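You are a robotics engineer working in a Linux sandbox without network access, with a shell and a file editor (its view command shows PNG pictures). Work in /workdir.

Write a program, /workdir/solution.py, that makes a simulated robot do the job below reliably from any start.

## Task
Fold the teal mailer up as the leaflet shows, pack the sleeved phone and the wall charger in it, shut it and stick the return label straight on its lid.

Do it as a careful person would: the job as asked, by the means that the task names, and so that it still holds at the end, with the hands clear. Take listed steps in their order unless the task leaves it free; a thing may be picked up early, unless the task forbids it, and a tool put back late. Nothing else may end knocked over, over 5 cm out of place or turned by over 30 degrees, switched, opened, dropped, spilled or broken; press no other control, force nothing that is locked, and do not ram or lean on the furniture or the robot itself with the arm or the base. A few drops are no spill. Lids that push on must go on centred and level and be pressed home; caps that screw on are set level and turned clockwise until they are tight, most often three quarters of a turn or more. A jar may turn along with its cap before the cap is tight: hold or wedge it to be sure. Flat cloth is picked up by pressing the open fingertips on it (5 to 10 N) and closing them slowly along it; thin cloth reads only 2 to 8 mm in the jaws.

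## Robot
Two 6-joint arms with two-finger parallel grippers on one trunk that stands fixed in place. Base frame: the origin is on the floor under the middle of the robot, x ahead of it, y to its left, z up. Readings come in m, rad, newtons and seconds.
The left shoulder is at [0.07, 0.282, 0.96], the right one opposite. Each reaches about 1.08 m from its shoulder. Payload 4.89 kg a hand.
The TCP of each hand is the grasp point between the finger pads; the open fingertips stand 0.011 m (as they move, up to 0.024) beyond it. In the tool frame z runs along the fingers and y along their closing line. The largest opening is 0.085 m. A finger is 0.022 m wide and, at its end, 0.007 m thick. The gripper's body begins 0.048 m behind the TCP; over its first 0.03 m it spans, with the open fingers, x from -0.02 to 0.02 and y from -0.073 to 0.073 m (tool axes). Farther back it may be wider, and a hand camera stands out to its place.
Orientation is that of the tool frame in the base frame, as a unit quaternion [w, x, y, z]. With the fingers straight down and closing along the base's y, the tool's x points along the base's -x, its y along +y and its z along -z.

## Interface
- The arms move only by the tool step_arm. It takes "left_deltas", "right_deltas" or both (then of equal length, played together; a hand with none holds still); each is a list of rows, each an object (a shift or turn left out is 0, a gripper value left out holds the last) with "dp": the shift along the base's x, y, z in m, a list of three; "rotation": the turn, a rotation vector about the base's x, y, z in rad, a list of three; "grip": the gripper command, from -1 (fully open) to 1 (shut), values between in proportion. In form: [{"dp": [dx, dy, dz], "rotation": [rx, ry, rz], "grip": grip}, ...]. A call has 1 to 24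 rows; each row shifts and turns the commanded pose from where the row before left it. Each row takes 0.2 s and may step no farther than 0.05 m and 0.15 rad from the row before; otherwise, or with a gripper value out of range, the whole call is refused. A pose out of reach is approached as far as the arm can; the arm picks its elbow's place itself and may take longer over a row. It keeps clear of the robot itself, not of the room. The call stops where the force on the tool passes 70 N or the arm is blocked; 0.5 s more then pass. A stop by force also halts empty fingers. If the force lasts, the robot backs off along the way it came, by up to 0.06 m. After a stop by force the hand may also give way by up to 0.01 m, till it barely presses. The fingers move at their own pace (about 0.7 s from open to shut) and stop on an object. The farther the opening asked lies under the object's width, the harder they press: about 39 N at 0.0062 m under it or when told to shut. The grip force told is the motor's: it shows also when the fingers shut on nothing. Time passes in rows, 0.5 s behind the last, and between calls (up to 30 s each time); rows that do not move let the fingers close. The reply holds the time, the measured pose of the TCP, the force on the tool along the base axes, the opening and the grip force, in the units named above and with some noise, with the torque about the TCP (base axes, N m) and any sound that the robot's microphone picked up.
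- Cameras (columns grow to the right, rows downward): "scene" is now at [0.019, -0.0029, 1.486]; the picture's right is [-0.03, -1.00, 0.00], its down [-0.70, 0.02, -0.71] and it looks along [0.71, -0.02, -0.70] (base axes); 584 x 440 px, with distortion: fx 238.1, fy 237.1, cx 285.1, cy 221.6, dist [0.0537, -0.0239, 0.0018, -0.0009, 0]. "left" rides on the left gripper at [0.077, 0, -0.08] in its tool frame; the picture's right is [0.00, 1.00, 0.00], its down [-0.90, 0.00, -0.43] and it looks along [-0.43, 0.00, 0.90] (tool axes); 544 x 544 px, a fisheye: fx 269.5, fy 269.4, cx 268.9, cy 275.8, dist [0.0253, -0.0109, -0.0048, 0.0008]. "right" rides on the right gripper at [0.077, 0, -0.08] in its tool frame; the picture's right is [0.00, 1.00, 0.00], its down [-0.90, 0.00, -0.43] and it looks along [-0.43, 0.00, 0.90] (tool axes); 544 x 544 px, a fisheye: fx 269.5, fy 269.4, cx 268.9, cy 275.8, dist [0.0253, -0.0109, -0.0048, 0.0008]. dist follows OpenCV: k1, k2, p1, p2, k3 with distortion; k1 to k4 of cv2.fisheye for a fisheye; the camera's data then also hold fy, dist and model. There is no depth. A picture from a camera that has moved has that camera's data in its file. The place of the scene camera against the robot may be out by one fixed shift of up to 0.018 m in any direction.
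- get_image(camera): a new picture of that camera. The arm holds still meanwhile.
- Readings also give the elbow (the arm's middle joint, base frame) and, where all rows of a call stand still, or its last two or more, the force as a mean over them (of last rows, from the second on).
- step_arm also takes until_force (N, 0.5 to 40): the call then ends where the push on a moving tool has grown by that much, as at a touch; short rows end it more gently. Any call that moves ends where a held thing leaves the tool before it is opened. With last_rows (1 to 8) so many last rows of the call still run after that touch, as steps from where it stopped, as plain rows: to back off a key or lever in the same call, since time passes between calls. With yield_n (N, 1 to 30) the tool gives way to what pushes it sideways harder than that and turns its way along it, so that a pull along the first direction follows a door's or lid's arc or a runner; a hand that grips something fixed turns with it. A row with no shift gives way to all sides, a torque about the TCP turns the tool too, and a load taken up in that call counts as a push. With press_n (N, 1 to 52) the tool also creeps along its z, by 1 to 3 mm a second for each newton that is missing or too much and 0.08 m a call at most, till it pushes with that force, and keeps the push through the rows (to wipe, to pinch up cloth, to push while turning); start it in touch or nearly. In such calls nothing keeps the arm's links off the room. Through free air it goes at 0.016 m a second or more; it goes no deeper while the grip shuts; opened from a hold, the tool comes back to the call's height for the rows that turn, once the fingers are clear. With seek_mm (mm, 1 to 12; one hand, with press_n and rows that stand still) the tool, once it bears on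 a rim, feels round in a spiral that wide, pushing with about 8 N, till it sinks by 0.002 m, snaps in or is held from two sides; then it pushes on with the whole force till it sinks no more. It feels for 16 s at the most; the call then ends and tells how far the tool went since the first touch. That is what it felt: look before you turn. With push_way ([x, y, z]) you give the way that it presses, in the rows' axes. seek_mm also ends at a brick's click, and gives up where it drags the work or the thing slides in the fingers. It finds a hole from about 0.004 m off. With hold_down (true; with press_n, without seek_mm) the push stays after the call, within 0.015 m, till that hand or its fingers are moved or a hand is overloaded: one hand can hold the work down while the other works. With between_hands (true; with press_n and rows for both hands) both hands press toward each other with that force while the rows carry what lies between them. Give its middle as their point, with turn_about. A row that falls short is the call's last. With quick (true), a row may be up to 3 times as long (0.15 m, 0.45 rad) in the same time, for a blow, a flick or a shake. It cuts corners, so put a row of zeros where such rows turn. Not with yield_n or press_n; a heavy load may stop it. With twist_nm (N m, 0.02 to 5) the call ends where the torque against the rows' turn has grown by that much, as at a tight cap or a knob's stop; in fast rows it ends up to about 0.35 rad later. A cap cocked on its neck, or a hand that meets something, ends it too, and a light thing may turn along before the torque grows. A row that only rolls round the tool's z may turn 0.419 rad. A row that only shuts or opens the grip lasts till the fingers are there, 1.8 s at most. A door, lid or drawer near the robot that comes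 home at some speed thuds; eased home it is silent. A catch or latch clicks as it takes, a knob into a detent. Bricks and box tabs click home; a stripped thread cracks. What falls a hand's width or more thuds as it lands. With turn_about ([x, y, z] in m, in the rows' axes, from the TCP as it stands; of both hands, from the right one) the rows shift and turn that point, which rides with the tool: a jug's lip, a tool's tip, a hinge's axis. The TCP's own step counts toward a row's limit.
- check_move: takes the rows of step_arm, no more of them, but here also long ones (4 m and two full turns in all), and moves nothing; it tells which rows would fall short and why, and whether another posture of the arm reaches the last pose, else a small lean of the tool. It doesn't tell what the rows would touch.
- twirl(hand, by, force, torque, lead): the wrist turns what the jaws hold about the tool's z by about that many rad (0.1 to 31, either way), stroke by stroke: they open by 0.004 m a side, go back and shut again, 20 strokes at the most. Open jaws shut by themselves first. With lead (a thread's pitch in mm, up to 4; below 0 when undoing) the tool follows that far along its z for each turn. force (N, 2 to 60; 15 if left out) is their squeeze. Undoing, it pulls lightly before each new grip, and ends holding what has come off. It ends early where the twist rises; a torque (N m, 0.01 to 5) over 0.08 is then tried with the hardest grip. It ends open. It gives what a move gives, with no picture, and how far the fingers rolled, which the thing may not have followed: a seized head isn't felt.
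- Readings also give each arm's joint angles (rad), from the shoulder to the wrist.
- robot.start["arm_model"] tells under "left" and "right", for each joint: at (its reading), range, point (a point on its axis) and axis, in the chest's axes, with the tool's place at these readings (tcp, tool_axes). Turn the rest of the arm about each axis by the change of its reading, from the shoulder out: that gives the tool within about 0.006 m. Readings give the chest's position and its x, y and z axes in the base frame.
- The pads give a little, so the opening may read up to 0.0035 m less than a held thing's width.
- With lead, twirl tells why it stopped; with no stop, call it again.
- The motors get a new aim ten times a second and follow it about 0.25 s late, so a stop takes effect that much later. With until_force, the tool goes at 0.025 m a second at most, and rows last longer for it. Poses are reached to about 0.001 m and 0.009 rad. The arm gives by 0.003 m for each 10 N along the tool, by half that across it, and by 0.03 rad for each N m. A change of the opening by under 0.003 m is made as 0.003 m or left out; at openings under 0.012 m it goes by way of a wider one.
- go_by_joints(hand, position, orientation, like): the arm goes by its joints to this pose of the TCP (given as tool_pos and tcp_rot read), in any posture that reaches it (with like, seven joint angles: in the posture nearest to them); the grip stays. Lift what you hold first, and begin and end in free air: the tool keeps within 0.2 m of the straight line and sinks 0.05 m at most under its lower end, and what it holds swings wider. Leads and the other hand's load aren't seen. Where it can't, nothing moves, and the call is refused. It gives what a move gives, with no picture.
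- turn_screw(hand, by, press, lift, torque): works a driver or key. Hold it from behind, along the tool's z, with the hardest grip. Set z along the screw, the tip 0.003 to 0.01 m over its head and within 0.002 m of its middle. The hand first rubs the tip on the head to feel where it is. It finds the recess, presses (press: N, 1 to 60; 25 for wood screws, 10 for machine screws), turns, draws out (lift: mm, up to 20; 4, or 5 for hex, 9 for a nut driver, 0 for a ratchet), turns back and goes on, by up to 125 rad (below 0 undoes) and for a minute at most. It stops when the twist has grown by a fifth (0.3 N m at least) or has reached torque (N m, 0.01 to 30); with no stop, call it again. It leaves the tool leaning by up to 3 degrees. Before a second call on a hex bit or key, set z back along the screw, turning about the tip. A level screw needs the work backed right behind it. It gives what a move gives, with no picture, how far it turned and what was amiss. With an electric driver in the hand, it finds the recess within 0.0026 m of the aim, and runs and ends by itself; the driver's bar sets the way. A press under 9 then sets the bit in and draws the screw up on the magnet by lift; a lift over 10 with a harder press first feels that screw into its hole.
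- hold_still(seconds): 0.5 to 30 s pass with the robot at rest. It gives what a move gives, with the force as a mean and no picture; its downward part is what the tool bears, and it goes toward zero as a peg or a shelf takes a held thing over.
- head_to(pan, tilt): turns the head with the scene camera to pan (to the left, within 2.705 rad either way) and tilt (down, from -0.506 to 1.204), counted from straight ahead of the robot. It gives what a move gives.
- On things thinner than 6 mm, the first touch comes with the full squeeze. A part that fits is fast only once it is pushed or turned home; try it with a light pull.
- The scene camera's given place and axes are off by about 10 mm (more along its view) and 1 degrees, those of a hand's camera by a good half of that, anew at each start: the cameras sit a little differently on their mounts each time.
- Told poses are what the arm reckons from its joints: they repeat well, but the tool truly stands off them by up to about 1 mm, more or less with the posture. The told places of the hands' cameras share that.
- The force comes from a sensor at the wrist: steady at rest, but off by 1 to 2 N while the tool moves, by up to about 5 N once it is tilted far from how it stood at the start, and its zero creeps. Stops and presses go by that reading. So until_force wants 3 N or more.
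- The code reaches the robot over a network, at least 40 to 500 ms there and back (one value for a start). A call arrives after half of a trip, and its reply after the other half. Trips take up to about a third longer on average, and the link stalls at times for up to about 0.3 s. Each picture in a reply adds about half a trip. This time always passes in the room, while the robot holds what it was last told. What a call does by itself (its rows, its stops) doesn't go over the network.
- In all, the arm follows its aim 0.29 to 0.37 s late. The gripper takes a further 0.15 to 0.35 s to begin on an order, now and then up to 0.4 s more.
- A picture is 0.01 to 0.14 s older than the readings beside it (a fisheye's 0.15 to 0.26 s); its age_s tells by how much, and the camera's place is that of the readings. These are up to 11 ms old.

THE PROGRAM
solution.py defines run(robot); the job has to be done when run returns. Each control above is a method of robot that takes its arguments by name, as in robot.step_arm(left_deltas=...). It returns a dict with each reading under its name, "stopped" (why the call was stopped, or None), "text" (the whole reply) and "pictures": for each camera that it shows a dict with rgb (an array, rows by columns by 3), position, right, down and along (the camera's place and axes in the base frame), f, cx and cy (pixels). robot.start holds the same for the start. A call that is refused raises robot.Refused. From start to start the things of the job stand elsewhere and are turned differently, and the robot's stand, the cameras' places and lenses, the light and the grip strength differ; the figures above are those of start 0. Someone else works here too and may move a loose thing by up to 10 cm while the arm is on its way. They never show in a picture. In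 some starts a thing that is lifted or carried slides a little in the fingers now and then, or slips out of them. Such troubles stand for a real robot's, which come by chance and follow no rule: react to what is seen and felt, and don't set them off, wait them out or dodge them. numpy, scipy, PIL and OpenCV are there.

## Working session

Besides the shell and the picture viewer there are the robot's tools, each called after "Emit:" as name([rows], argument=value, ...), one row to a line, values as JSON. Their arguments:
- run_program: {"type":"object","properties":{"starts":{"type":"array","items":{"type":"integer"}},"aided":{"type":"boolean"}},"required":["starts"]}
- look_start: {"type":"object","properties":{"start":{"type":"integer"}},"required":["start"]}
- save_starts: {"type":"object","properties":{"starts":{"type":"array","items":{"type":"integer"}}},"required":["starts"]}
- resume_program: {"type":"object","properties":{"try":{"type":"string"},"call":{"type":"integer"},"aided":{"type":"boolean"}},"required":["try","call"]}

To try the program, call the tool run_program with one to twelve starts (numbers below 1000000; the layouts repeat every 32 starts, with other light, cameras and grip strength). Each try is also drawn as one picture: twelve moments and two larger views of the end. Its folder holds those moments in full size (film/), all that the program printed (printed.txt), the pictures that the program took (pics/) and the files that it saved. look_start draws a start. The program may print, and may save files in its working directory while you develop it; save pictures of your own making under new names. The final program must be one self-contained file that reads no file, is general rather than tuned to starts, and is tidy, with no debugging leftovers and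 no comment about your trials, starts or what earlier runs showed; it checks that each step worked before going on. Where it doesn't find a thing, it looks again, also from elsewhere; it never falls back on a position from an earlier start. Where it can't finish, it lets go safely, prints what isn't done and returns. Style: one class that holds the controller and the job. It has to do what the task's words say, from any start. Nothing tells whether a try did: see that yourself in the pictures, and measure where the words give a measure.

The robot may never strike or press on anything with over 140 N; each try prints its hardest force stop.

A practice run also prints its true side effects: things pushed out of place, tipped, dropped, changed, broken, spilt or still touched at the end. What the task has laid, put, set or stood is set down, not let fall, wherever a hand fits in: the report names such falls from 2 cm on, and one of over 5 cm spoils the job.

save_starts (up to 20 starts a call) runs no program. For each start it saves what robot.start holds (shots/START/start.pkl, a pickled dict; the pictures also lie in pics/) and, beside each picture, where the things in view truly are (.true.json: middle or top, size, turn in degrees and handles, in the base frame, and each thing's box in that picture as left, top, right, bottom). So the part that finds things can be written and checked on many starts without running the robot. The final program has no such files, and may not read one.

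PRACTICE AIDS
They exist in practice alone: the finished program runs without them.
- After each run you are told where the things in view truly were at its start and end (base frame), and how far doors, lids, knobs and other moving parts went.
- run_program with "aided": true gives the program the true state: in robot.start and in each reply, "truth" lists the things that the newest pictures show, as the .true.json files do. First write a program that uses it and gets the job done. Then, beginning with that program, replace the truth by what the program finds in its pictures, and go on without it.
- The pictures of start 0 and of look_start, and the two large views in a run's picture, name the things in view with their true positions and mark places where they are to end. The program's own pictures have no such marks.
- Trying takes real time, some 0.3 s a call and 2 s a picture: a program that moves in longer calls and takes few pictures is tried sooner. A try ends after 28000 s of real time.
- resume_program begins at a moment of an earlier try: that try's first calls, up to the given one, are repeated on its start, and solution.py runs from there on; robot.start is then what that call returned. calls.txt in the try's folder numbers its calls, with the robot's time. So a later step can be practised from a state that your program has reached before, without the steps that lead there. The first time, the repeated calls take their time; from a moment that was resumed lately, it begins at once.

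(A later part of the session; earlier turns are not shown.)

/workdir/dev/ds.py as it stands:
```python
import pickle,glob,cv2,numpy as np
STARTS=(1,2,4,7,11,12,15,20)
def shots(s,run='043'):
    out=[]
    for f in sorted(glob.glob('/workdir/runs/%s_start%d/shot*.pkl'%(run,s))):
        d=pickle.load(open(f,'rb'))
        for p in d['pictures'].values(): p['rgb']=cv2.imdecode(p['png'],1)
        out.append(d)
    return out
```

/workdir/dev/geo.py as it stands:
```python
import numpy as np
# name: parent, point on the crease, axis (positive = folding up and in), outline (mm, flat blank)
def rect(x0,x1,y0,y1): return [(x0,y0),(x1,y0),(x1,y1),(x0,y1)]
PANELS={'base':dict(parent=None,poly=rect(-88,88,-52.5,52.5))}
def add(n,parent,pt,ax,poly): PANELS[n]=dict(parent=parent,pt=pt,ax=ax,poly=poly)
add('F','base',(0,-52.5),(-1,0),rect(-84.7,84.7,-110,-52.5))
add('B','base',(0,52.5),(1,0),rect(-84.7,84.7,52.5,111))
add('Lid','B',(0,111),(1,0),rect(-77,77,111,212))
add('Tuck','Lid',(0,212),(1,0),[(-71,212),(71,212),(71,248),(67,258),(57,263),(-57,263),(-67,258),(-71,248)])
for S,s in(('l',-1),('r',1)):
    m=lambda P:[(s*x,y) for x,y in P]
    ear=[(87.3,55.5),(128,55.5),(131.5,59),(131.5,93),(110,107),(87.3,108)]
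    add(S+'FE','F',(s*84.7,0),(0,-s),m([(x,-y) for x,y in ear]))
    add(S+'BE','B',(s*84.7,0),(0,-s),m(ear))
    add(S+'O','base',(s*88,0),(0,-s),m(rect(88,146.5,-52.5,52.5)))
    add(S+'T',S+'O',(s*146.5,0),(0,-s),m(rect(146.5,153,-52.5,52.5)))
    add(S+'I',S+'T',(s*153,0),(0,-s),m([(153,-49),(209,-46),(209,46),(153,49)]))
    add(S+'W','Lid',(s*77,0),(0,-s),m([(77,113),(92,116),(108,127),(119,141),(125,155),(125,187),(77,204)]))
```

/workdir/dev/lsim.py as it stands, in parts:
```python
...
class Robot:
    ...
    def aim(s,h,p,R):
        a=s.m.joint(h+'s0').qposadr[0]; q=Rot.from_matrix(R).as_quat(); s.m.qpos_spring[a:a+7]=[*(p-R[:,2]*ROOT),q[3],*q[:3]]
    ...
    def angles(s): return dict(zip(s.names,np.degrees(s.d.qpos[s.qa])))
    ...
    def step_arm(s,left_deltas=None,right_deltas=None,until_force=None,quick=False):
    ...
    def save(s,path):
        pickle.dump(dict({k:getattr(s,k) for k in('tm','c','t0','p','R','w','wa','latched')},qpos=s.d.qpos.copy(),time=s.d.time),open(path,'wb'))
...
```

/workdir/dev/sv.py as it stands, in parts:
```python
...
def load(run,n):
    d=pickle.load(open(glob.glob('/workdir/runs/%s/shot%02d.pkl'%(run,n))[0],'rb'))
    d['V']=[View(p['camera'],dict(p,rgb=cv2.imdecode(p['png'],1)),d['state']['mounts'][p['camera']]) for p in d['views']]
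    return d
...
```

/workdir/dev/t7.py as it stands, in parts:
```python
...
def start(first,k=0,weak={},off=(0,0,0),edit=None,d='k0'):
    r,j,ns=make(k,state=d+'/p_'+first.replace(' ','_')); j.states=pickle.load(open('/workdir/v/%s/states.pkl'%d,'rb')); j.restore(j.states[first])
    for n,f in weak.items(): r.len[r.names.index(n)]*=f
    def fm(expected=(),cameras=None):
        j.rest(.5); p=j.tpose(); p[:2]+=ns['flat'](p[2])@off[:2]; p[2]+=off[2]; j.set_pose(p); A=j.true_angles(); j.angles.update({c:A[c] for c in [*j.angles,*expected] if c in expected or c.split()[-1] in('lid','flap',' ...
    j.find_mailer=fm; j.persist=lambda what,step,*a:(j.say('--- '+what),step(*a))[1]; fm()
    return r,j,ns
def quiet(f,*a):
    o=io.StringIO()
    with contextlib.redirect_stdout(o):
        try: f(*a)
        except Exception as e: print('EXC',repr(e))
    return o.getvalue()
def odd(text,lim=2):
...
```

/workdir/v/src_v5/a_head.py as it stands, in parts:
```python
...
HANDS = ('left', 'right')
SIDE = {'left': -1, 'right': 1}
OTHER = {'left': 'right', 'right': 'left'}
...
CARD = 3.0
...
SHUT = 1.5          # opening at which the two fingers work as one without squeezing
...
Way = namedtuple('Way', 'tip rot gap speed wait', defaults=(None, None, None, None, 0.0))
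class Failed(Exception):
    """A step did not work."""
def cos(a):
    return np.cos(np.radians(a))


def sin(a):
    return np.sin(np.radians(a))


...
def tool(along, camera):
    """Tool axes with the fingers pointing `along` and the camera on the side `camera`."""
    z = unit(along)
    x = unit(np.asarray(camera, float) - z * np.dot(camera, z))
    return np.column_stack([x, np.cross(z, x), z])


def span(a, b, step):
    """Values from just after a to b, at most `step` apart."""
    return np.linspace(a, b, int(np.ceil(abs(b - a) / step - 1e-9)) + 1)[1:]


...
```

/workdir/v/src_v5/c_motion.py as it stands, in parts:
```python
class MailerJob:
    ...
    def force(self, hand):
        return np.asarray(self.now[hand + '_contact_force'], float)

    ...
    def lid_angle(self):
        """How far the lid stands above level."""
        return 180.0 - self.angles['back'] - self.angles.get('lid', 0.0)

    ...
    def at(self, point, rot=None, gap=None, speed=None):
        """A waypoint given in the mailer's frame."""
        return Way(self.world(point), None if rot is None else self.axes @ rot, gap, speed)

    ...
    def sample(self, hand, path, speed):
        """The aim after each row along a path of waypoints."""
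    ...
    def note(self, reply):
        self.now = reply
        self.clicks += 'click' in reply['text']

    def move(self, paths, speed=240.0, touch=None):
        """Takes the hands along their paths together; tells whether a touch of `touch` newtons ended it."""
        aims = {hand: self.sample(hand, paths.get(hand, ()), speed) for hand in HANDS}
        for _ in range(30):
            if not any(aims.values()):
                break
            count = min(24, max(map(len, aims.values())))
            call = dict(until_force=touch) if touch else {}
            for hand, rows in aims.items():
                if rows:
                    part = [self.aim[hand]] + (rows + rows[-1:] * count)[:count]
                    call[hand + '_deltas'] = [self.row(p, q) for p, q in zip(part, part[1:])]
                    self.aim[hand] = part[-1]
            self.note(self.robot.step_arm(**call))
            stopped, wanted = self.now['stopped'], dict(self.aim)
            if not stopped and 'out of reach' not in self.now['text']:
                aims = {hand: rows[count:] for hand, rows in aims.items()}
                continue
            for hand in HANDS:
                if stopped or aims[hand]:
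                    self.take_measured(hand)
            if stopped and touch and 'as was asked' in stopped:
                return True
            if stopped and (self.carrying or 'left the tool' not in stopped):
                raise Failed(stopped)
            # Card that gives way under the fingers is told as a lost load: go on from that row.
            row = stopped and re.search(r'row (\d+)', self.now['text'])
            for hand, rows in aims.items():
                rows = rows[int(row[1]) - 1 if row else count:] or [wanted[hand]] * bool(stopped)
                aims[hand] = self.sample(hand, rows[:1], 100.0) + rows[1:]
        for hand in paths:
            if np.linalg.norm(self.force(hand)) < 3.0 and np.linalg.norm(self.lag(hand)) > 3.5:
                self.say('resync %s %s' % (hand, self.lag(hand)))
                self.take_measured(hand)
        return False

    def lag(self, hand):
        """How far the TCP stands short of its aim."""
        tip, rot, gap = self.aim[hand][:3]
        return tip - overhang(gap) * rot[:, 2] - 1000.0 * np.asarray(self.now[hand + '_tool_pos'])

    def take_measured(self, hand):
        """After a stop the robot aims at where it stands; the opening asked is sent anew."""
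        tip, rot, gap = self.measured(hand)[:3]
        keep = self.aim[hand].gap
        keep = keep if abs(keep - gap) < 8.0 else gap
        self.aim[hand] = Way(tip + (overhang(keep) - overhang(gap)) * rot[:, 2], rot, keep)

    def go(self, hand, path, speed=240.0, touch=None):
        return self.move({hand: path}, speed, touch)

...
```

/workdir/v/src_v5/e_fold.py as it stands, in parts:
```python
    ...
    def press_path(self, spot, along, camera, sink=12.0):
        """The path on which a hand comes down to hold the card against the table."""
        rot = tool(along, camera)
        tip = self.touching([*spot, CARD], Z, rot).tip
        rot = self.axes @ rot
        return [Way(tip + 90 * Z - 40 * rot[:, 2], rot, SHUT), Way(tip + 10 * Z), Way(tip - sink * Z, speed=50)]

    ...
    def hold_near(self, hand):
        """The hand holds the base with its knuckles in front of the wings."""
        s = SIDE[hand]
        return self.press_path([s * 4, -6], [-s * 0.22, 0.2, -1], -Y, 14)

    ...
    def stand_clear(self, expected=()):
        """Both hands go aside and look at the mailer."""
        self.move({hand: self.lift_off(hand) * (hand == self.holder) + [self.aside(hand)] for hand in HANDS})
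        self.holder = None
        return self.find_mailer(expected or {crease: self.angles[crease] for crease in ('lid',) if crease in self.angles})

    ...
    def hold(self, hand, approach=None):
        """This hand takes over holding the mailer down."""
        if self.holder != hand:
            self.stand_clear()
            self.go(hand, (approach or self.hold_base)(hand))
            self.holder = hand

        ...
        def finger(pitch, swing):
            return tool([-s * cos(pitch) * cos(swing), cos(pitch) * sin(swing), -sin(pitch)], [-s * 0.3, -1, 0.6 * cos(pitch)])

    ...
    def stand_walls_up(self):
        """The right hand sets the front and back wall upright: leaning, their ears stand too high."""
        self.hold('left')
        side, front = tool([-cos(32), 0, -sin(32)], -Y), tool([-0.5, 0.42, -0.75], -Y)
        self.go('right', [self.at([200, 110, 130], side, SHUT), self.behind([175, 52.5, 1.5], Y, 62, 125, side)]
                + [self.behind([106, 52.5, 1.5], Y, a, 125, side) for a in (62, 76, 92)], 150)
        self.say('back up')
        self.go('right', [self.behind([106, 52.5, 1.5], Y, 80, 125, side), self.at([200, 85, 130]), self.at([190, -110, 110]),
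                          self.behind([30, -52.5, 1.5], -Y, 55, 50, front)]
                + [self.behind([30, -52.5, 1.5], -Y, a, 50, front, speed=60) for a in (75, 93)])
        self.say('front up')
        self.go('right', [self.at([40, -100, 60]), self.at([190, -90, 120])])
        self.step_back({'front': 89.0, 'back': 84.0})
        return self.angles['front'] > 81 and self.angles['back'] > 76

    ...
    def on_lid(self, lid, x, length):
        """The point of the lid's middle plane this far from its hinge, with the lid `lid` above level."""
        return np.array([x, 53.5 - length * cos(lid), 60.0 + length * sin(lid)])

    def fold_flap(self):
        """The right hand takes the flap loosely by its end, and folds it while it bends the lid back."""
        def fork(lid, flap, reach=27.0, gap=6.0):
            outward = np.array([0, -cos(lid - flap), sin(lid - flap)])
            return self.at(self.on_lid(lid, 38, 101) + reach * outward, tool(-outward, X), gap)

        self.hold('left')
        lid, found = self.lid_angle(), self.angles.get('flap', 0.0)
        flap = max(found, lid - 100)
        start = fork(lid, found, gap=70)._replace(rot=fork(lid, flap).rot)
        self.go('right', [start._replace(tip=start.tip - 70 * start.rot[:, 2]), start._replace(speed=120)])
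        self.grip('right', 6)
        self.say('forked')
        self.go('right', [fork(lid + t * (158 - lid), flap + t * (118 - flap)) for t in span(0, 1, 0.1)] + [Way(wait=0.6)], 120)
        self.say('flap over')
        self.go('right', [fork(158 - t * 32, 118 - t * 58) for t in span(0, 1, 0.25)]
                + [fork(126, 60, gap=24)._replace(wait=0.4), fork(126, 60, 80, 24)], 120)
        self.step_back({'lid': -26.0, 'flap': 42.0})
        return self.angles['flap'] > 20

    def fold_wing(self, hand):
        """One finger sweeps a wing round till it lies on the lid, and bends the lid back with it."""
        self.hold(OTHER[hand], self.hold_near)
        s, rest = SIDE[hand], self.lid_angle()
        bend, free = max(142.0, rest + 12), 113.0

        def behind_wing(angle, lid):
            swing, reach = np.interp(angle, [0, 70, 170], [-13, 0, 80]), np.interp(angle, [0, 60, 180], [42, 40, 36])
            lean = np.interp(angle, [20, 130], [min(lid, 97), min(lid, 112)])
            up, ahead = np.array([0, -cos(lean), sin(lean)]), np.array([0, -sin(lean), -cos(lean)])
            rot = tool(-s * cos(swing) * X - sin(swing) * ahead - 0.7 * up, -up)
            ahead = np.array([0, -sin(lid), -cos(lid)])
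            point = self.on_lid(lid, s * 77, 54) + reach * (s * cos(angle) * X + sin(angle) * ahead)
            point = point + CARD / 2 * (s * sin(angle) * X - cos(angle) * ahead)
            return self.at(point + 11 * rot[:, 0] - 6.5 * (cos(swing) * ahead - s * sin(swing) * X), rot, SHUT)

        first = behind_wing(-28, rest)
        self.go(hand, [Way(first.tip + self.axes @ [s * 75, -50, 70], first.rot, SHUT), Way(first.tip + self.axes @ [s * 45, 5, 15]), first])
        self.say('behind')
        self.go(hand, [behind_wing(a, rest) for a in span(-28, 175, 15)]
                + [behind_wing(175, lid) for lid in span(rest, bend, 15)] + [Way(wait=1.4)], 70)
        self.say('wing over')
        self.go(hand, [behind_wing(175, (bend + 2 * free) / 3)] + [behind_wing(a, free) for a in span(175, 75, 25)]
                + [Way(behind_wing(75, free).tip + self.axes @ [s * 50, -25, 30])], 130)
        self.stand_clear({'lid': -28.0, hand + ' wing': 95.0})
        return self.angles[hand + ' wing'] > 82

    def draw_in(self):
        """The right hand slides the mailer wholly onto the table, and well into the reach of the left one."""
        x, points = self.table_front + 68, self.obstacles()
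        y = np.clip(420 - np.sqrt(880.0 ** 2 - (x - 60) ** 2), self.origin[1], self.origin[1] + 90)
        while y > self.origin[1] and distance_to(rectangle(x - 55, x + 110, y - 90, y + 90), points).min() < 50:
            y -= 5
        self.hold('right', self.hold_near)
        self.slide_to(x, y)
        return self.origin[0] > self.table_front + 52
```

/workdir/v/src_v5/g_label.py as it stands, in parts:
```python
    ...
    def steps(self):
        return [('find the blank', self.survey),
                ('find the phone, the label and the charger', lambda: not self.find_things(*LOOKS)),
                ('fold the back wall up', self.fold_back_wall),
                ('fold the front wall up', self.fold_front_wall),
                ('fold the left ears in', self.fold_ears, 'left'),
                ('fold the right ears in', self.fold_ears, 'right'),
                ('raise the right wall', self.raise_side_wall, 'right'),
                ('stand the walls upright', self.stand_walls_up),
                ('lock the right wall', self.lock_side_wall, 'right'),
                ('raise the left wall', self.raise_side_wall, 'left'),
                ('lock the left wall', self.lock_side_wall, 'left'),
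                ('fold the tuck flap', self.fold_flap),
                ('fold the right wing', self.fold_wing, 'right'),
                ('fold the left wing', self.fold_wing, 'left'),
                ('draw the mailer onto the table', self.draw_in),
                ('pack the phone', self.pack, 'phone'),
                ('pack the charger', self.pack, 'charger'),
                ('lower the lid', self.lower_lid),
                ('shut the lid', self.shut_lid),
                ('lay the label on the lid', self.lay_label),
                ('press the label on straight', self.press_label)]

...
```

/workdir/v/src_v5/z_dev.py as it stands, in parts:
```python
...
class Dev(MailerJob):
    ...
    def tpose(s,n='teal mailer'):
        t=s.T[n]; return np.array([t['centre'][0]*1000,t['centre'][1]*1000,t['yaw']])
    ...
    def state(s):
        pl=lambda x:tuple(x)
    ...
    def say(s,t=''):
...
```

```bash
cd /workdir; cat dev/v6.py dev/sv.py dev/vis.py dev/flt.py; grep -rh "out of reach" runs/044*/log.txt | head
```

```text
"""find_mailer on the saved shots; prints those with errors"""
from sv import *
import re,copy
NOM={'back wall':{'back':83.},'front wall':{'front':88.},'ears':{'front':82.,'back':77.,'front ear':90.,'back ear':86.},'raise':{'outer':50.,'top':60.,'inner':15.},'stand':{'front':89.,'back':84.},'lock':{'outer':90.},'tuck':{'lid':-26.,'flap':42.},'wing':{'lid':-20.,'wing':95.},'lower':{'lid':34.},'shut':{'lid':90.}}
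def cases(pat):
    for f in sorted(glob.glob('/workdir/runs/%s/log.txt'%pat)):
        run=f.split('/')[-2]; step=''; prev=''
        for l in open(f):
            if '--- ' in l: step=l.split('--- ')[1].split(':')[0]
            m=re.search(r'saw mailer q([\d.]+) \[\w+\] err \[.*\] \S+ (.*)shot(\d+)',l)
            if m:
                cr=[c.strip() for c in re.findall(r'([a-z ]+) -?\d+\(',m[2])]; nom=next((v for k,v in NOM.items() if k in step),{})
                fresh='---' not in prev and (len(cr)>1 or 'wing' not in step)
                yield run,int(m[3]),step,{c:next((v for k,v in nom.items() if c.endswith(k) and (k==c or c.split()[0] in HANDS)),None) if fresh else None for c in cr}
            if 'saw' not in l: prev=l
def run(pat,only=None,verbose=False):
    out=[]; T=0
    for rn,n,step,exp in cases(pat):
        if only and not any(o in step for o in only): continue
        d=load(rn,n); j=MailerJob.__new__(MailerJob); st=d['state']; j.angles=dict(st['angles']); j.set_pose(st['pose']); j.holder=None; j.look=lambda *c:d['V']; Q=[]
        j.saw=lambda t,q,*a:Q.append(q); exp={c:j.angles[c] if v is None else v for c,v in exp.items() if v is not None or c in j.angles}; t=time.time()
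        try: j.find_mailer(exp); f=''
        except Failed: f='FAILED'
        T+=time.time()-t; tp=tpose(d); A=tangles(d); e=(j.pose()-tp)[:2]@flat(tp[2]); ey=wrap(j.pose()[2]-tp[2])
        bad={c:(round(v),round(A[c])) for c,v in j.angles.items() if (c in exp or c.split()[-1] in('lid','flap','wing')) and abs(v-A[c])>(6 if c=='lid' else 12) and c.split()[-1] not in('top','inner')}
        out.append([*e,ey,max(Q)])
        if verbose or f or bad or np.abs(e).max()>3 or abs(ey)>1.8 or max(Q)<.7: print(rn[-3:],n,step[:22],len(d['V']),'q',*['%.2f'%q for q in Q],e,'%.1f'%ey,bad or '',f,flush=True)
    out=np.array(out); print(len(out),'rms',np.sqrt((out[:,:3]**2).mean(0)),'time %.2f'%(T/len(out)))
if __name__=='__main__': run(sys.argv[1],sys.argv[2:])
from vis import *
import pickle
def load(run,n):
    d=pickle.load(open(glob.glob('/workdir/runs/%s/shot%02d.pkl'%(run,n))[0],'rb'))
    d['V']=[View(p['camera'],dict(p,rgb=cv2.imdecode(p['png'],1)),d['state']['mounts'][p['camera']]) for p in d['views']]
    return d
def allshots(pat):
    for f in sorted(glob.glob('/workdir/runs/%s/shot*.pkl'%pat)):
        run=f.split('/')[-2]; n=int(f[-6:-4]); yield run,n
def crop(im,P,m=30,k=2):
    P=np.asarray(P)*k; a=np.maximum(P.min(0)-m,0).astype(int); b=(P.max(0)+m).astype(int); s=(b-a).max(); 
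    out=np.zeros((s,s,3),np.uint8); c=im[a[1]:a[1]+s,a[0]:a[0]+s]; out[:c.shape[0],:c.shape[1]]=c; return out
import glob,sys,time
sys.path.insert(0,'/workdir/dev')
exec(''.join(open(f).read() for f in sorted(glob.glob('/workdir/src/*.py')) if 'z_dev' not in f))
from ds import shots,STARTS
np.set_printoptions(precision=1,suppress=True,linewidth=220)
NAMES={'front':'front wall','back':'back wall','lid':'lid','flap':'tuck flap'}
for h_ in HANDS:
    for a_,b_ in(('front ear','front ear'),('back ear','back ear'),('outer','outer wall'),('top','wall top'),('inner','inner wall'),('wing','lid wing')): NAMES[h_+' '+a_]=h_+' '+b_
def tpose(d,n='teal mailer'):
    t=d['truth'][n]; return np.array([t['centre'][0]*1000,t['centre'][1]*1000,t['yaw']])
def tangles(d): return {k:d['truth'].get('teal mailer '+v,{'now':0})['now'] for k,v in NAMES.items()}
def overlay(view,outlines,colour,reach=3,k=2):
    im=cv2.resize(np.ascontiguousarray(view.picture['rgb']),None,fx=k,fy=k,interpolation=cv2.INTER_CUBIC)
    seen,n,o=edges(view,outlines,colour,reach); P=np.vstack(outlines)[seen]
    for p,oo in zip(P,o):
        cv2.circle(im,tuple(int(v) for v in np.round(((p+.5)*k-.5)*8)),12,(255,0,0) if not abs(oo)<1.5 else (255,255,0),-1,cv2.LINE_AA,3)
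    return im
def sheet(ims,out='/workdir/v/a.png',cols=3,sz=None):
    sz=sz or ims[0].shape[1::-1]; ims=[cv2.resize(i,sz,interpolation=cv2.INTER_AREA) for i in ims]
    while len(ims)%cols: ims.append(ims[0]*0)
    cv2.imwrite(out,np.vstack([np.hstack(ims[k:k+cols]) for k in range(0,len(ims),cols)])[...,::-1])
import sys,re
ok=re.compile(r'\.(pad|fol)-(base|F|B|Lid|Tuck|[lr](FE|BE|O|T|I|W)|phone|charger):')
last=''
for l in open(sys.argv[1]):
    if re.match(r' *[\d.]+ #',l): last=l.split(':')[0].strip(); full=l; continue
    if l.startswith('        '):
        body,_,bad=l.strip().partition('!!')
        c=[x for x in body.split() if not ok.search(x) and int(x.split(':')[1])>=2]
        if c or bad: print(last,'|',' '.join(c),bad)
    elif l.startswith(('Trace','  File','Failed','sol','Key','Val','Ind','Type','Name','Attr')) or '70 N' in l: print(l.rstrip()[:150])
print('END',full[:60].strip())
   >> right hand out of reach, approached as far as the arm can: row 9 (row 9: the arm is stretched; short by 0.004 m and 0.017 rad)
   >> right hand out of reach, approached as far as the arm can: row 6 (row 6: joint 3 at its end (1 is at the shoulder); short by 0.007 m and 0.017 rad)
   >> left hand out of reach, approached as far as the arm can: row 9 (row 9: joint 3 at its end (1 is at the shoulder); short by 0.009 m and 0.07 rad)
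   >> right hand out of reach, approached as far as the arm can: row 1 (row 1: the arm would meet the other arm; short by 0.003 m and 0.07 rad)
   >> right hand out of reach, approached as far as the arm can: row 1 (row 1: the arm would meet the other arm; short by 0.007 m and 0.087 rad)
   >> right hand out of reach, approached as far as the arm can: row 1 (row 1: the arm would meet the other arm; short by 0.019 m and 0.07 rad)
   >> right hand out of reach, approached as far as the arm can: row 1 (row 1: the arm would meet the other arm; short by 0.008 m and 0.0 rad)
   >> right hand out of reach, approached as far as the arm can: row 1 (row 1: the arm would meet the other arm; short by 0.025 m and 0.14 rad)
   >> left hand out of reach, approached as far as the arm can: row 1 (row 1: joint 3 at its end (1 is at the shoulder); short by 0.023 m and 0.14 rad) | right hand out of reach, approached as far as the arm can: row 1 (row 1: the arm would meet the other arm; short by 0.023 m and 0.14 rad)
   >> left hand out of reach, approached as far as the arm can: row 2 (row 2: joint 3 at its end (1 is at the shoulder); short by 0.014 m and 0.0 rad)
```

```bash
cd /workdir; python3 - <<'E'
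import re
p='src/c_motion.py'; s=open(p).read()
a=s.index("    def move(self"); b=s.index("    def lag(self")
s=s[:a]+'''    def move(self, paths, speed=240.0, touch=None):
        """Takes the hands along their paths together; tells whether a touch of `touch` newtons ended it."""
        aims = {hand: self.sample(hand, path, speed) for hand, path in paths.items()}
        count, done = max(map(len, aims.values())), 0
        aims = {hand: (rows + rows[-1:] * count)[:count] for hand, rows in aims.items() if rows}
        for _ in range(count + 10):
            if done == count:
                break
            leads = {hand: self.sample(hand, [rows[done]], 270.0)[:-1] for hand, rows in aims.items()}
            extra = max(map(len, leads.values()))       # rows that bring a hand back onto its path
            played = self.play({hand: ([self.aim[hand]] * (extra - len(lead)) + lead + aims[hand][done:])[:24]
                                for hand, lead in leads.items()}, touch)
            stopped = self.now['stopped']
            if stopped and touch and 'as was asked' in stopped:
                return True
            # Card that gives way under the fingers is told as a lost load: that is no reason to end.
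            if stopped and (self.carrying or 'left the tool' not in stopped):
                raise Failed(stopped)
            done += max(played - extra - bool(stopped), 'out of reach' in self.now['text'])
        for hand in paths:
            if np.linalg.norm(self.force(hand)) < 3.0 and np.linalg.norm(self.lag(hand)) > 3.5:
                self.say('resync %s %s' % (hand, self.lag(hand)))
                self.take_measured(hand)
        return False

    def play(self, aims, touch):
        """One call with a row for each aim; gives the row at which it ended."""
        call = {hand + '_deltas': [self.row(p, q) for p, q in zip([self.aim[hand]] + rows, rows)]
                for hand, rows in aims.items()}
        self.note(self.robot.step_arm(**call, **({'until_force': touch} if touch else {})))
        astray = [hand for hand in HANDS if self.now['stopped'] or hand + ' hand out of reach' in self.now['text']]
        row = re.search(r'row (\\d+)', self.now['text']) if astray else None
        played = min(int(row[1]) if row else 24, *map(len, aims.values()))
        self.aim.update({hand: rows[played - 1] for hand, rows in aims.items()})
        for hand in astray:
            self.take_measured(hand)
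        return played

'''+s[b:]
open(p,'w').write(s)
E
grep -rh ">>" runs/044*/log.txt runs/043*/log.txt | sed -E 's/[0-9]+/N/g' | cut -c1-200 | sort | uniq -c | sort -rn | head -20; grep -n "out of reach" dev/lsim.py; grep -h "held:\|forked\|behind:\|astride" runs/044*/log.txt | sed -E 's/^[^:]* ([a-z]+):.* l\(/\1 l(/' | head -40
```

```text
     26    >> heard: click, click
     23    >> stopped in row N (left hand): the force on the tool changed by as much as was asked; the commanded pose now lies on the row's line, as far along as the tool got
     16    >> right hand out of reach, approached as far as the arm can: row N (row N: the arm would meet the other arm; short by N.N m and N.N rad)
     12    >> stopped in row N (right hand): the held thing left the tool; the commanded pose is now the measured one
      8    >> stopped in row N (left hand): the held thing left the tool; the commanded pose is now the measured one
      4    >> left hand out of reach, approached as far as the arm can: row N (row N: joint N at its end (N is at the shoulder); short by N.N m and N.N rad)
      3    >> left hand out of reach, approached as far as the arm can: row N (row N: joint N at its end (N is at the shoulder); short by N.N m and N.N rad) | right hand out of reach, approached as far as the
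      2    >> left hand out of reach, approached as far as the arm can: row N (row N: the arm would meet the other arm; short by N.N m and N.N rad)
      1    >> stopped in row N (right hand): the force on the tool passed its limit at N N (the readings are from after the stop); the commanded pose is now the measured one
      1    >> right hand out of reach, approached as far as the arm can: row N (row N: the arm is stretched; short by N.N m and N.N rad)
      1    >> right hand out of reach, approached as far as the arm can: row N (row N: joint N at its end (N is at the shoulder); short by N.N m and N.N rad)
      1    >> heard: thud, thud, thud
      1    >> heard: thud
held l(25 5 11)F(-5 1 28)w0 r(104 163 21)F(2 3 -3)w0
held l(-182 19 3)F(-5 -5 26)w0 r(165 160 97)F(2 3 -4)w0
held l(-35 -128 -26)F(-0 0 1)w0 r(22 23 5)F(-1 -5 29)w0
forked l(-20 4 6)F(-5 -4 23)w0 r(38 56 179)F(-0 -1 1)w6
behind l(-19 2 6)F(-1 1 22)w0 r(118 103 85)F(2 2 -3)w0
behind l(-3 -6 4)F(-3 -5 24)w0 r(118 103 84)F(2 2 -4)w0
behind l(-117 88 99)F(-2 1 -2)w0 r(4 -5 4)F(3 -5 31)w0
behind l(-92 5 58)F(-1 -4 21)w0 r(47 111 125)F(2 3 -2)w0
astride l(-92 6 58)F(-1 -3 21)w0 r(-0 -27 117)F(0 1 0)w52
held l(25 5 12)F(-5 -2 28)w0 r(104 162 21)F(-1 -2 -2)w0
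held l(-181 20 4)F(-1 -5 28)w0 r(164 158 97)F(-2 -2 -0)w0
held l(-35 -126 -26)F(-0 -2 1)w0 r(21 23 5)F(-2 -8 31)w0
forked l(-20 5 7)F(-5 -5 25)w0 r(38 55 179)F(-0 -0 0)w6
behind l(-19 3 7)F(-2 -1 26)w0 r(118 102 88)F(-1 -1 2)w0
behind l(-118 97 92)F(2 0 0)w0 r(4 -5 4)F(-3 -6 30)w0
behind l(-92 5 60)F(-0 -3 25)w0 r(49 120 116)F(-1 -1 1)w0
astride l(-91 6 60)F(-0 -2 24)w0 r(-0 -27 117)F(-0 0 2)w52
held l(26 4 12)F(-3 -3 23)w0 r(104 162 22)F(0 1 0)w0
held l(-181 20 3)F(-2 -6 26)w0 r(165 159 97)F(0 1 0)w0
held l(-34 -127 -26)F(-0 -2 -0)w0 r(22 24 5)F(-0 -6 25)w0
forked l(-19 4 6)F(-0 -5 23)w0 r(38 55 180)F(-0 0 0)w7
behind l(-18 2 6)F(-1 -3 23)w0 r(118 101 89)F(1 2 0)w0
behind l(-3 -5 4)F(-5 -5 22)w0 r(191 37 173)F(0 1 0)w0
behind l(-118 97 95)F(4 -0 2)w0 r(5 -5 4)F(-1 -6 26)w0
behind l(-92 5 58)F(0 -5 20)w0 r(48 105 130)F(0 1 -0)w0
astride l(-92 5 58)F(1 -4 19)w0 r(-0 -26 116)F(0 -1 1)w52
held l(25 4 12)F(-4 4 24)w0 r(104 163 21)F(-0 -2 3)w0
held l(-181 20 3)F(-4 -6 28)w0 r(165 159 96)F(-1 -0 3)w0
held l(-35 -127 -26)F(-1 2 0)w0 r(22 24 5)F(-1 -7 29)w0
forked l(-20 7 6)F(-4 -2 24)w0 r(38 55 180)F(0 0 0)w6
behind l(-18 4 6)F(-1 1 23)w0 r(118 101 88)F(-1 -1 1)w0
behind l(-118 86 101)F(1 4 0)w0 r(5 -7 5)F(-1 -6 24)w0
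behind l(-92 4 58)F(-1 -5 22)w0 r(49 93 137)F(-2 -1 2)w0
behind l(-93 6 59)F(1 -4 23)w0 r(49 83 142)F(-0 -2 1)w0
behind l(-117 0 128)F(-1 1 -0)w0 r(49 86 140)F(0 -1 2)w0
behind l(-109 2 128)F(-1 1 -0)w0 r(49 69 145)F(1 -1 2)w0
astride l(-114 -8 128)F(-1 -0 -0)w0 r(-1 -24 121)F(-1 3 8)w58
astride l(-111 -2 150)F(-1 0 -0)w0 r(-0 -0 158)F(0 -1 4)w55
astride l(-110 -2 158)F(-1 -0 -0)w0 r(0 -0 156)F(-0 -1 4)w55
held l(25 2 12)F(3 -0 29)w0 r(104 163 22)F(0 1 2)w0
```

```bash
cd /workdir; python3 - <<'E'
p='src/c_motion.py'; s=open(p).read()
old=s[s.index("        aims = {hand: self.sample(hand, path, speed) for hand, path in paths.items()}"):s.index("            stopped = self.now['stopped']")]
new='''        aims = {hand: self.sample(hand, paths.get(hand, ()), speed) for hand in HANDS}
        count, done = max(map(len, aims.values())), 0
        aims = {hand: (rows + (rows[-1:] or [self.aim[hand]]) * count)[:count] for hand, rows in aims.items()}
        for _ in range(count + 10):
            if done == count:
                break
            # After a stop or a shortfall, some more rows lead each hand back to its aim.
            leads = {hand: self.sample(hand, [rows[done]], 270.0)[:-1] for hand, rows in aims.items()
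                     if paths.get(hand) or self.aim[hand] is not rows[done]}
            extra = max(map(len, leads.values()))
            played = self.play({hand: ([self.aim[hand]] * (extra - len(lead)) + lead + aims[hand][done:])[:24]
                                for hand, lead in leads.items()}, touch)
'''
s=s.replace(old,new); open(p,'w').write(s)

p='src/e_fold.py'; s=open(p).read()
s=s.replace("return self.press_path([s * 4, -6], [-s * 0.22, 0.2, -1], -Y, 14)","return self.press_path([s * 10, 7], [-s * 0.22, 0.34, -1], -Y, 14)")
a=s.index("    def fold_wing("); b=s.index("    def draw_in(")
wing='''    def fold_wing(self, hand):
        """One finger sweeps a wing round till it lies on the lid, and then bends the lid back with it."""
        self.hold(OTHER[hand], self.hold_near)
        s, rest = SIDE[hand], self.lid_angle()
        low, bent, free = 82 + (rest - 90) / 4, 140.0, 105.0

        def behind_wing(angle, lid):
            swing = np.interp(angle, [0, 100, 160], [-10, 55, 78])
            reach = np.interp(angle, [0, 60, 120, 180], [38, 34, 38, 34])
            lean = min(lid, np.interp(angle, [20, 130], [97, 112]))
            up, ahead = np.array([0, -cos(lean), sin(lean)]), np.array([0, -sin(lean), -cos(lean)])
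            rot = tool(-s * cos(swing) * X - sin(swing) * ahead - 0.55 * up, -up)
            ahead = np.array([0, -sin(lid), -cos(lid)])
            point = self.on_lid(lid, s * 77, 48) + reach * (s * cos(angle) * X + sin(angle) * ahead)
            point = point + CARD / 2 * (s * sin(angle) * X - cos(angle) * ahead)
            return self.at(point + 11 * rot[:, 0] - 6.5 * (cos(swing) * ahead - s * sin(swing) * X), rot, SHUT)

        first = behind_wing(-36, rest)
        self.go(hand, [first._replace(tip=first.tip + self.axes @ [s * 60, -55, 35]), Way(first.tip + self.axes @ [s * 45, 0, 10]), first])
        self.say('behind')
        # The lid's crease is softer than the wing's, so the lid comes forward with the finger.
        self.go(hand, [behind_wing(a, np.interp(a, [-10, 40, 140, 175], [rest, low, low, 90])) for a in span(-36, 175, 15)]
                + [behind_wing(175, lid) for lid in span(90, bent, 15)] + [Way(wait=1.4)], 70)
        self.say('wing over')
        self.go(hand, [behind_wing(175, (bent + 2 * free) / 3)] + [behind_wing(a, free) for a in span(175, 75, 25)]
                + [Way(behind_wing(75, free).tip + self.axes @ [s * 50, -25, 30])], 130)
        self.stand_clear({'lid': -18.0, hand + ' wing': 95.0})
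        return self.angles[hand + ' wing'] > 82

'''
s=s[:a]+s[b:]
a=s.index("    def fold_flap(")
s=s[:a]+wing+s[a:]
s=s.replace("""        self.hold('left')
        lid, found = self.lid_angle()""","""        self.hold('left', self.hold_near)
        lid, found = self.lid_angle()""")
s=s.replace("return self.angles['flap'] > 20","return self.angles['flap'] > 20 and self.lid_angle() > 106")
open(p,'w').write(s)
p='src/g_label.py'; s=open(p).read()
s=s.replace("""                ('fold the tuck flap', self.fold_flap),
                ('fold the right wing', self.fold_wing, 'right'),
                ('fold the left wing', self.fold_wing, 'left'),
""","""                ('fold the left wing', self.fold_wing, 'left'),
                ('fold the right wing', self.fold_wing, 'right'),
                ('fold the tuck flap', self.fold_flap),
""")
open(p,'w').write(s)
E
cp v/k0/p_fold_the_tuck_flap.pkl v/k0/p_WINGS.pkl; python3 - <<'E'
import pickle
S=pickle.load(open('/workdir/v/k0/states.pkl','rb')); S['WINGS']=S['fold the tuck flap']; pickle.dump(S,open('/workdir/v/k0/states.pkl','wb'))
E
cat > /tmp/w2.py <<'E'
import sys; sys.path.insert(0,'/workdir/dev')
from t7 import *
SC=[(1,(0,0,0)),(.7,(-2,2,0)),(.7,(2,2,0)),(1.5,(2,-2,0)),(1.5,(-2,-2,0))]
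for weak,off in SC:
    r,j,ns=start('WINGS',weak={'Lid':weak},off=off); out=''
    for f,a in ((j.fold_wing,('left',)),(j.fold_wing,('right',)),(j.fold_flap,())):
        p0=j.tpose(); t=quiet(f,*a); A=r.angles(); d=j.tpose()-p0
        out+='\n    lW %3.0f rW %3.0f Tuck %3.0f lid %3.0f box %2.0f %3.0f %s'%(A['lW'],A['rW'],A['Tuck'],A['Lid'],np.hypot(*d[:2]),d[2],odd(t))
    print(weak,off,out,flush=True)
E
python3 /tmp/w2.py
```

```text
1 (0, 0, 0) 
    lW 101 rW   1 Tuck  -0 lid -19 box  2  -0 
    lW 100 rW 101 Tuck  -0 lid -19 box  1   0 
    lW 100 rW 100 Tuck  48 lid -26 box  2   1 flap over| arms -0.01
0.7 (-2, 2, 0) 
    lW 101 rW   1 Tuck  -0 lid -22 box  2  -0 
    lW 100 rW 101 Tuck  -0 lid -22 box  1   0 
    lW  99 rW 101 Tuck  51 lid -32 box  2   0 flap over| arms -0.01
0.7 (2, 2, 0) 
    lW 102 rW   1 Tuck  -0 lid -22 box  2  -1 
    lW 101 rW 100 Tuck  -0 lid -22 box  1   0 
    lW 100 rW 100 Tuck  51 lid -32 box  2   0 flap over| arms -0.01
1.5 (2, -2, 0) 
    lW 108 rW   1 Tuck  -0 lid -13 box  1  -1 
    lW 107 rW 108 Tuck  -0 lid -13 box  1   0 
    lW 106 rW 107 Tuck  38 lid -19 box  2   1 flap over| arms -0.01
1.5 (-2, -2, 0) 
    lW 108 rW   1 Tuck  -0 lid -12 box  1  -0 
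    lW 107 rW 108 Tuck  -0 lid -12 box  1   0 
    lW 106 rW 107 Tuck  38 lid -19 box  2   1 flap over| arms -0.01
```

```bash
cd /workdir; grep -n "arms" -B12 -A6 dev/lsim.py | head -90; cat dev/lt.py
```

```text
104-    def force(s,h):
105-        j=s.m.joint(h+'s0'); a=j.qposadr[0]; v=j.dofadr[0]; return s.d.qfrc_constraint[v:v+3].copy()
106-    def check(s):
107-        caps={}
108-        for h in H:
109-            p,R=s.p[h],s.R[h]; q,L,k=ik(h,p,R); q[3]=(q[3]+1.3)%(2*np.pi)-1.3
110-            def note(n,v): s.worst[n]=max(s.worst.get(n,-9),v)
111-            note(h+' stretch',L); note(h+' limit',np.max(np.maximum(LIM[:,0]-q,q-LIM[:,1]))); note(h+' sing',abs(np.cos(q[4])))
112-            note(h+' trunk',.22-min(k['w1'][0],k['w1b'][0],k['w2'][0]))
113-            caps[h]=[(k['elbow']+k['l']*.127,k['w1'],.045),(k['w1'],k['w1b']-k['l']*.02,.05),(k['w1b'],k['w2'],.05),(k['w2']-R[:,2]*.02,p-R[:,2]*.1,.043)]
114-            for a,b,r in caps[h]:
115-                P=a+(b-a)*np.linspace(0,1,8)[:,None]; note(h+' table',-(np.hypot(np.maximum(s.L['edge'][0]-P[:,0],0),np.maximum(P[:,2]-ZT,0))-r).min())
116:        note('arms',-min(segdist(a,b,c,d)-r-t for a,b,r in caps['left'] for c,d,t in caps['right']))
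117-    def report(s):
118-        w=s.worst; bad=[f'{k} {v:.2f}' for k,v in w.items() if v>(.985 if 'stretch' in k else .95 if 'sing' in k else -.08 if 'limit' in k else -.015)]
119-        out=' '.join(f'{a[0]}.{a.split("_")[1]}-{b[2:] if b[:2]=="c_" else b}:{f:.0f}' for (a,b),f in s.touch.items() if f>.05)+(' !! '+', '.join(bad) if bad else ''); s.worst={}; s.touch={}; return out
120-    def angles(s): return dict(zip(s.names,np.degrees(s.d.qpos[s.qa])))
121-    def truth(s):
122-        out=[]
import sys,glob; sys.path.insert(0,'/workdir/dev')
from lsim import *
def code(): return ''.join(open(f).read() for f in sorted(glob.glob('/workdir/src/*.py')))
def make(k=0,y=None,state=None,over=37,**kw):
    ns={}; exec(compile(code(),'sol','exec'),ns)
    box=None
    if y is not None:
        pad=layout(k)['orange silicone pad']['centre']; box=[pad[0]-.077+over/1000,y,-90]
    r=Robot(k,box=box,**kw)
    if state: r.load('/workdir/v/%s.pkl'%state)
    j=ns['Dev'](r); j.true_frame()
    for h in H: j.aim[h]=ns['Way'](r.p[h]*1000+r.R[h][:,2]*ns['overhang'](r.w[h]*1000),r.R[h],r.w[h]*1000)
    return r,j,ns
```

```bash
cd /workdir; sed -i 's/self.press_path(\[s \* 10, 7\], \[-s \* 0.22, 0.34, -1\], -Y, 14)/self.press_path([s * 16, 7], [-s * 0.32, 0.32, -1], -Y, 14)/' src/e_fold.py; python3 /tmp/w2.py
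```

```text
1 (0, 0, 0) 
    lW 101 rW   1 Tuck  -0 lid -19 box  2  -0 
    lW 100 rW  96 Tuck  -0 lid -21 box 11  -2 behind|l.outer-lT:17 l.outer-lI:11; wing over|l.outer-lT:17 l.outer-lI:9 l.drv-lT:10
    lW 100 rW  95 Tuck  50 lid -28 box 11  -1 forked|l.outer-lT:17 l.drv-lT:12 l.outer-lI:11; flap over|l.outer-lT:20 l.outer-lI:8 l.drv-lT:4
0.7 (-2, 2, 0) 
    lW 101 rW   1 Tuck  -0 lid -22 box  2  -0 
    lW 100 rW  82 Tuck  -0 lid -20 box 16   4 behind|l.outer-lT:17 l.outer-lI:13; wing over|l.outer-lT:20 l.outer-lI:10 l.drv-lT:7
    lW  99 rW  81 Tuck  54 lid -32 box 12  -3 forked|l.outer-lT:17 l.drv-lT:11 l.outer-lI:13; flap over|l.outer-lT:19 l.outer-lI:9
0.7 (2, 2, 0) 
    lW 102 rW   1 Tuck  -0 lid -22 box  2  -1 
    lW 101 rW  86 Tuck  -0 lid -30 box 10  -2 behind|l.outer-lT:17 l.outer-lI:10; wing over|l.outer-lT:17 l.outer-lI:8 l.drv-lT:12
    lW 100 rW  86 Tuck  58 lid -38 box  9  -1 forked|l.outer-lT:18 l.drv-lT:14 l.outer-lI:10; flap over|l.outer-lT:19 l.outer-lI:7 l.drv-lT:8
1.5 (2, -2, 0) 
    lW 108 rW   1 Tuck  -0 lid -13 box  1  -1 
    lW 107 rW 100 Tuck  -0 lid -12 box 10  -0 behind|l.outer-lT:17 l.outer-lI:10; wing over|l.outer-lT:17 l.outer-lI:8 l.drv-lT:12
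    lW 106 rW 100 Tuck  37 lid -18 box  9  -0 forked|l.outer-lT:17 l.drv-lT:13 l.outer-lI:10; flap over|l.outer-lT:20 l.outer-lI:7 l.drv-lT:8
1.5 (-2, -2, 0) 
    lW 108 rW   1 Tuck  -0 lid -12 box  1  -0 
    lW 107 rW  88 Tuck  -0 lid -12 box 26  11 behind|l.outer-lT:17 l.outer-lI:13; wing over|l.outer-lT:19 l.outer-lI:10 l.drv-lT:7
    lW 106 rW  87 Tuck  37 lid -19 box 12  -2 forked|l.outer-lT:17 l.drv-lT:11 l.outer-lI:13; flap over|l.outer-lT:21 l.outer-lI:9 l.drv-lT:2
```

```bash
cd /workdir; sed -i 's/self.press_path(\[s \* 16, 7\], \[-s \* 0.32, 0.32, -1\], -Y, 14)/self.press_path([s * 10, 7], [-s * 0.22, 0.34, -1], -Y, 14)/' src/e_fold.py
cat > /tmp/w3.py <<'E'
import sys; sys.path.insert(0,'/workdir/dev')
from t7 import *
r,j,ns=start('WINGS'); quiet(j.fold_wing,'left'); quiet(j.fold_wing,'right'); r.save('/workdir/v/k0/p_FLAP.pkl')
S=pickle.load(open('/workdir/v/k0/states.pkl','rb')); S['FLAP']=j.state(); pickle.dump(S,open('/workdir/v/k0/states.pkl','wb'))
for name,a in (('base',([-20,5],[.3,.26,-1],[-1,-1,0])),('base2',([-18,5],[.3,.36,-1],[-1,-1,0])),('base3',([-20,5],[.36,.36,-1],[-1,-.6,0])),('near',([-10,7],[.22,.34,-1],[0,-1,0]))):
  for off in ((0,0,0),(-2,2,0),(2,2,0),(-2,-2,0)):
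    r,j,ns=start('FLAP',off=off); j.hold_near=lambda h:j.press_path(*a,14)
    p0=j.tpose(); t=quiet(j.fold_flap); A=r.angles(); d=j.tpose()-p0
    print(name,off,'lW %3.0f rW %3.0f Tuck %3.0f lid %3.0f box %2.0f %3.0f %s'%(A['lW'],A['rW'],A['Tuck'],A['Lid'],np.hypot(*d[:2]),d[2],odd(t,1)),flush=True)
E
python3 /tmp/w3.py
```

```text
base (0, 0, 0) lW 100 rW 100 Tuck  49 lid -25 box  5   0 
base (-2, 2, 0) lW 100 rW 100 Tuck  49 lid -26 box  6   0 
base (2, 2, 0) lW 100 rW 100 Tuck  49 lid -26 box  7  -1 
base (-2, -2, 0) lW 100 rW 100 Tuck  49 lid -25 box  3   1 
base2 (0, 0, 0) lW 100 rW 100 Tuck  48 lid -25 box  4   1 
base2 (-2, 2, 0) lW 100 rW 100 Tuck  48 lid -26 box  4   1 
base2 (2, 2, 0) lW 100 rW 100 Tuck  49 lid -26 box  4   1 
base2 (-2, -2, 0) lW 100 rW 100 Tuck  49 lid -25 box  3   1 
base3 (0, 0, 0) lW 101 rW 100 Tuck  50 lid -28 box  6  -2 forked|l.outer-F:5 l.drv-lW:1; flap over|l.outer-F:9
base3 (-2, 2, 0) lW 100 rW 100 Tuck  49 lid -27 box  6  -2 forked|l.outer-F:5 l.outer-lW:2; flap over|l.outer-F:10
base3 (2, 2, 0) lW 101 rW 100 Tuck  49 lid -28 box  8  -4 forked|l.drv-lW:1 l.outer-F:6; flap over|l.outer-F:10
base3 (-2, -2, 0) lW 100 rW 100 Tuck  49 lid -28 box  5  -1 forked|l.outer-F:4; flap over|l.outer-F:8
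near (0, 0, 0) lW 100 rW 100 Tuck  48 lid -26 box  2   1 flap over| arms -0.01
near (-2, 2, 0) lW 100 rW 100 Tuck  48 lid -26 box  3   1 flap over| arms -0.01
near (2, 2, 0) lW 100 rW 100 Tuck  48 lid -26 box  3   1 flap over| arms -0.01
near (-2, -2, 0) lW 100 rW 100 Tuck  49 lid -25 box  2   1 flap over| arms -0.01
```

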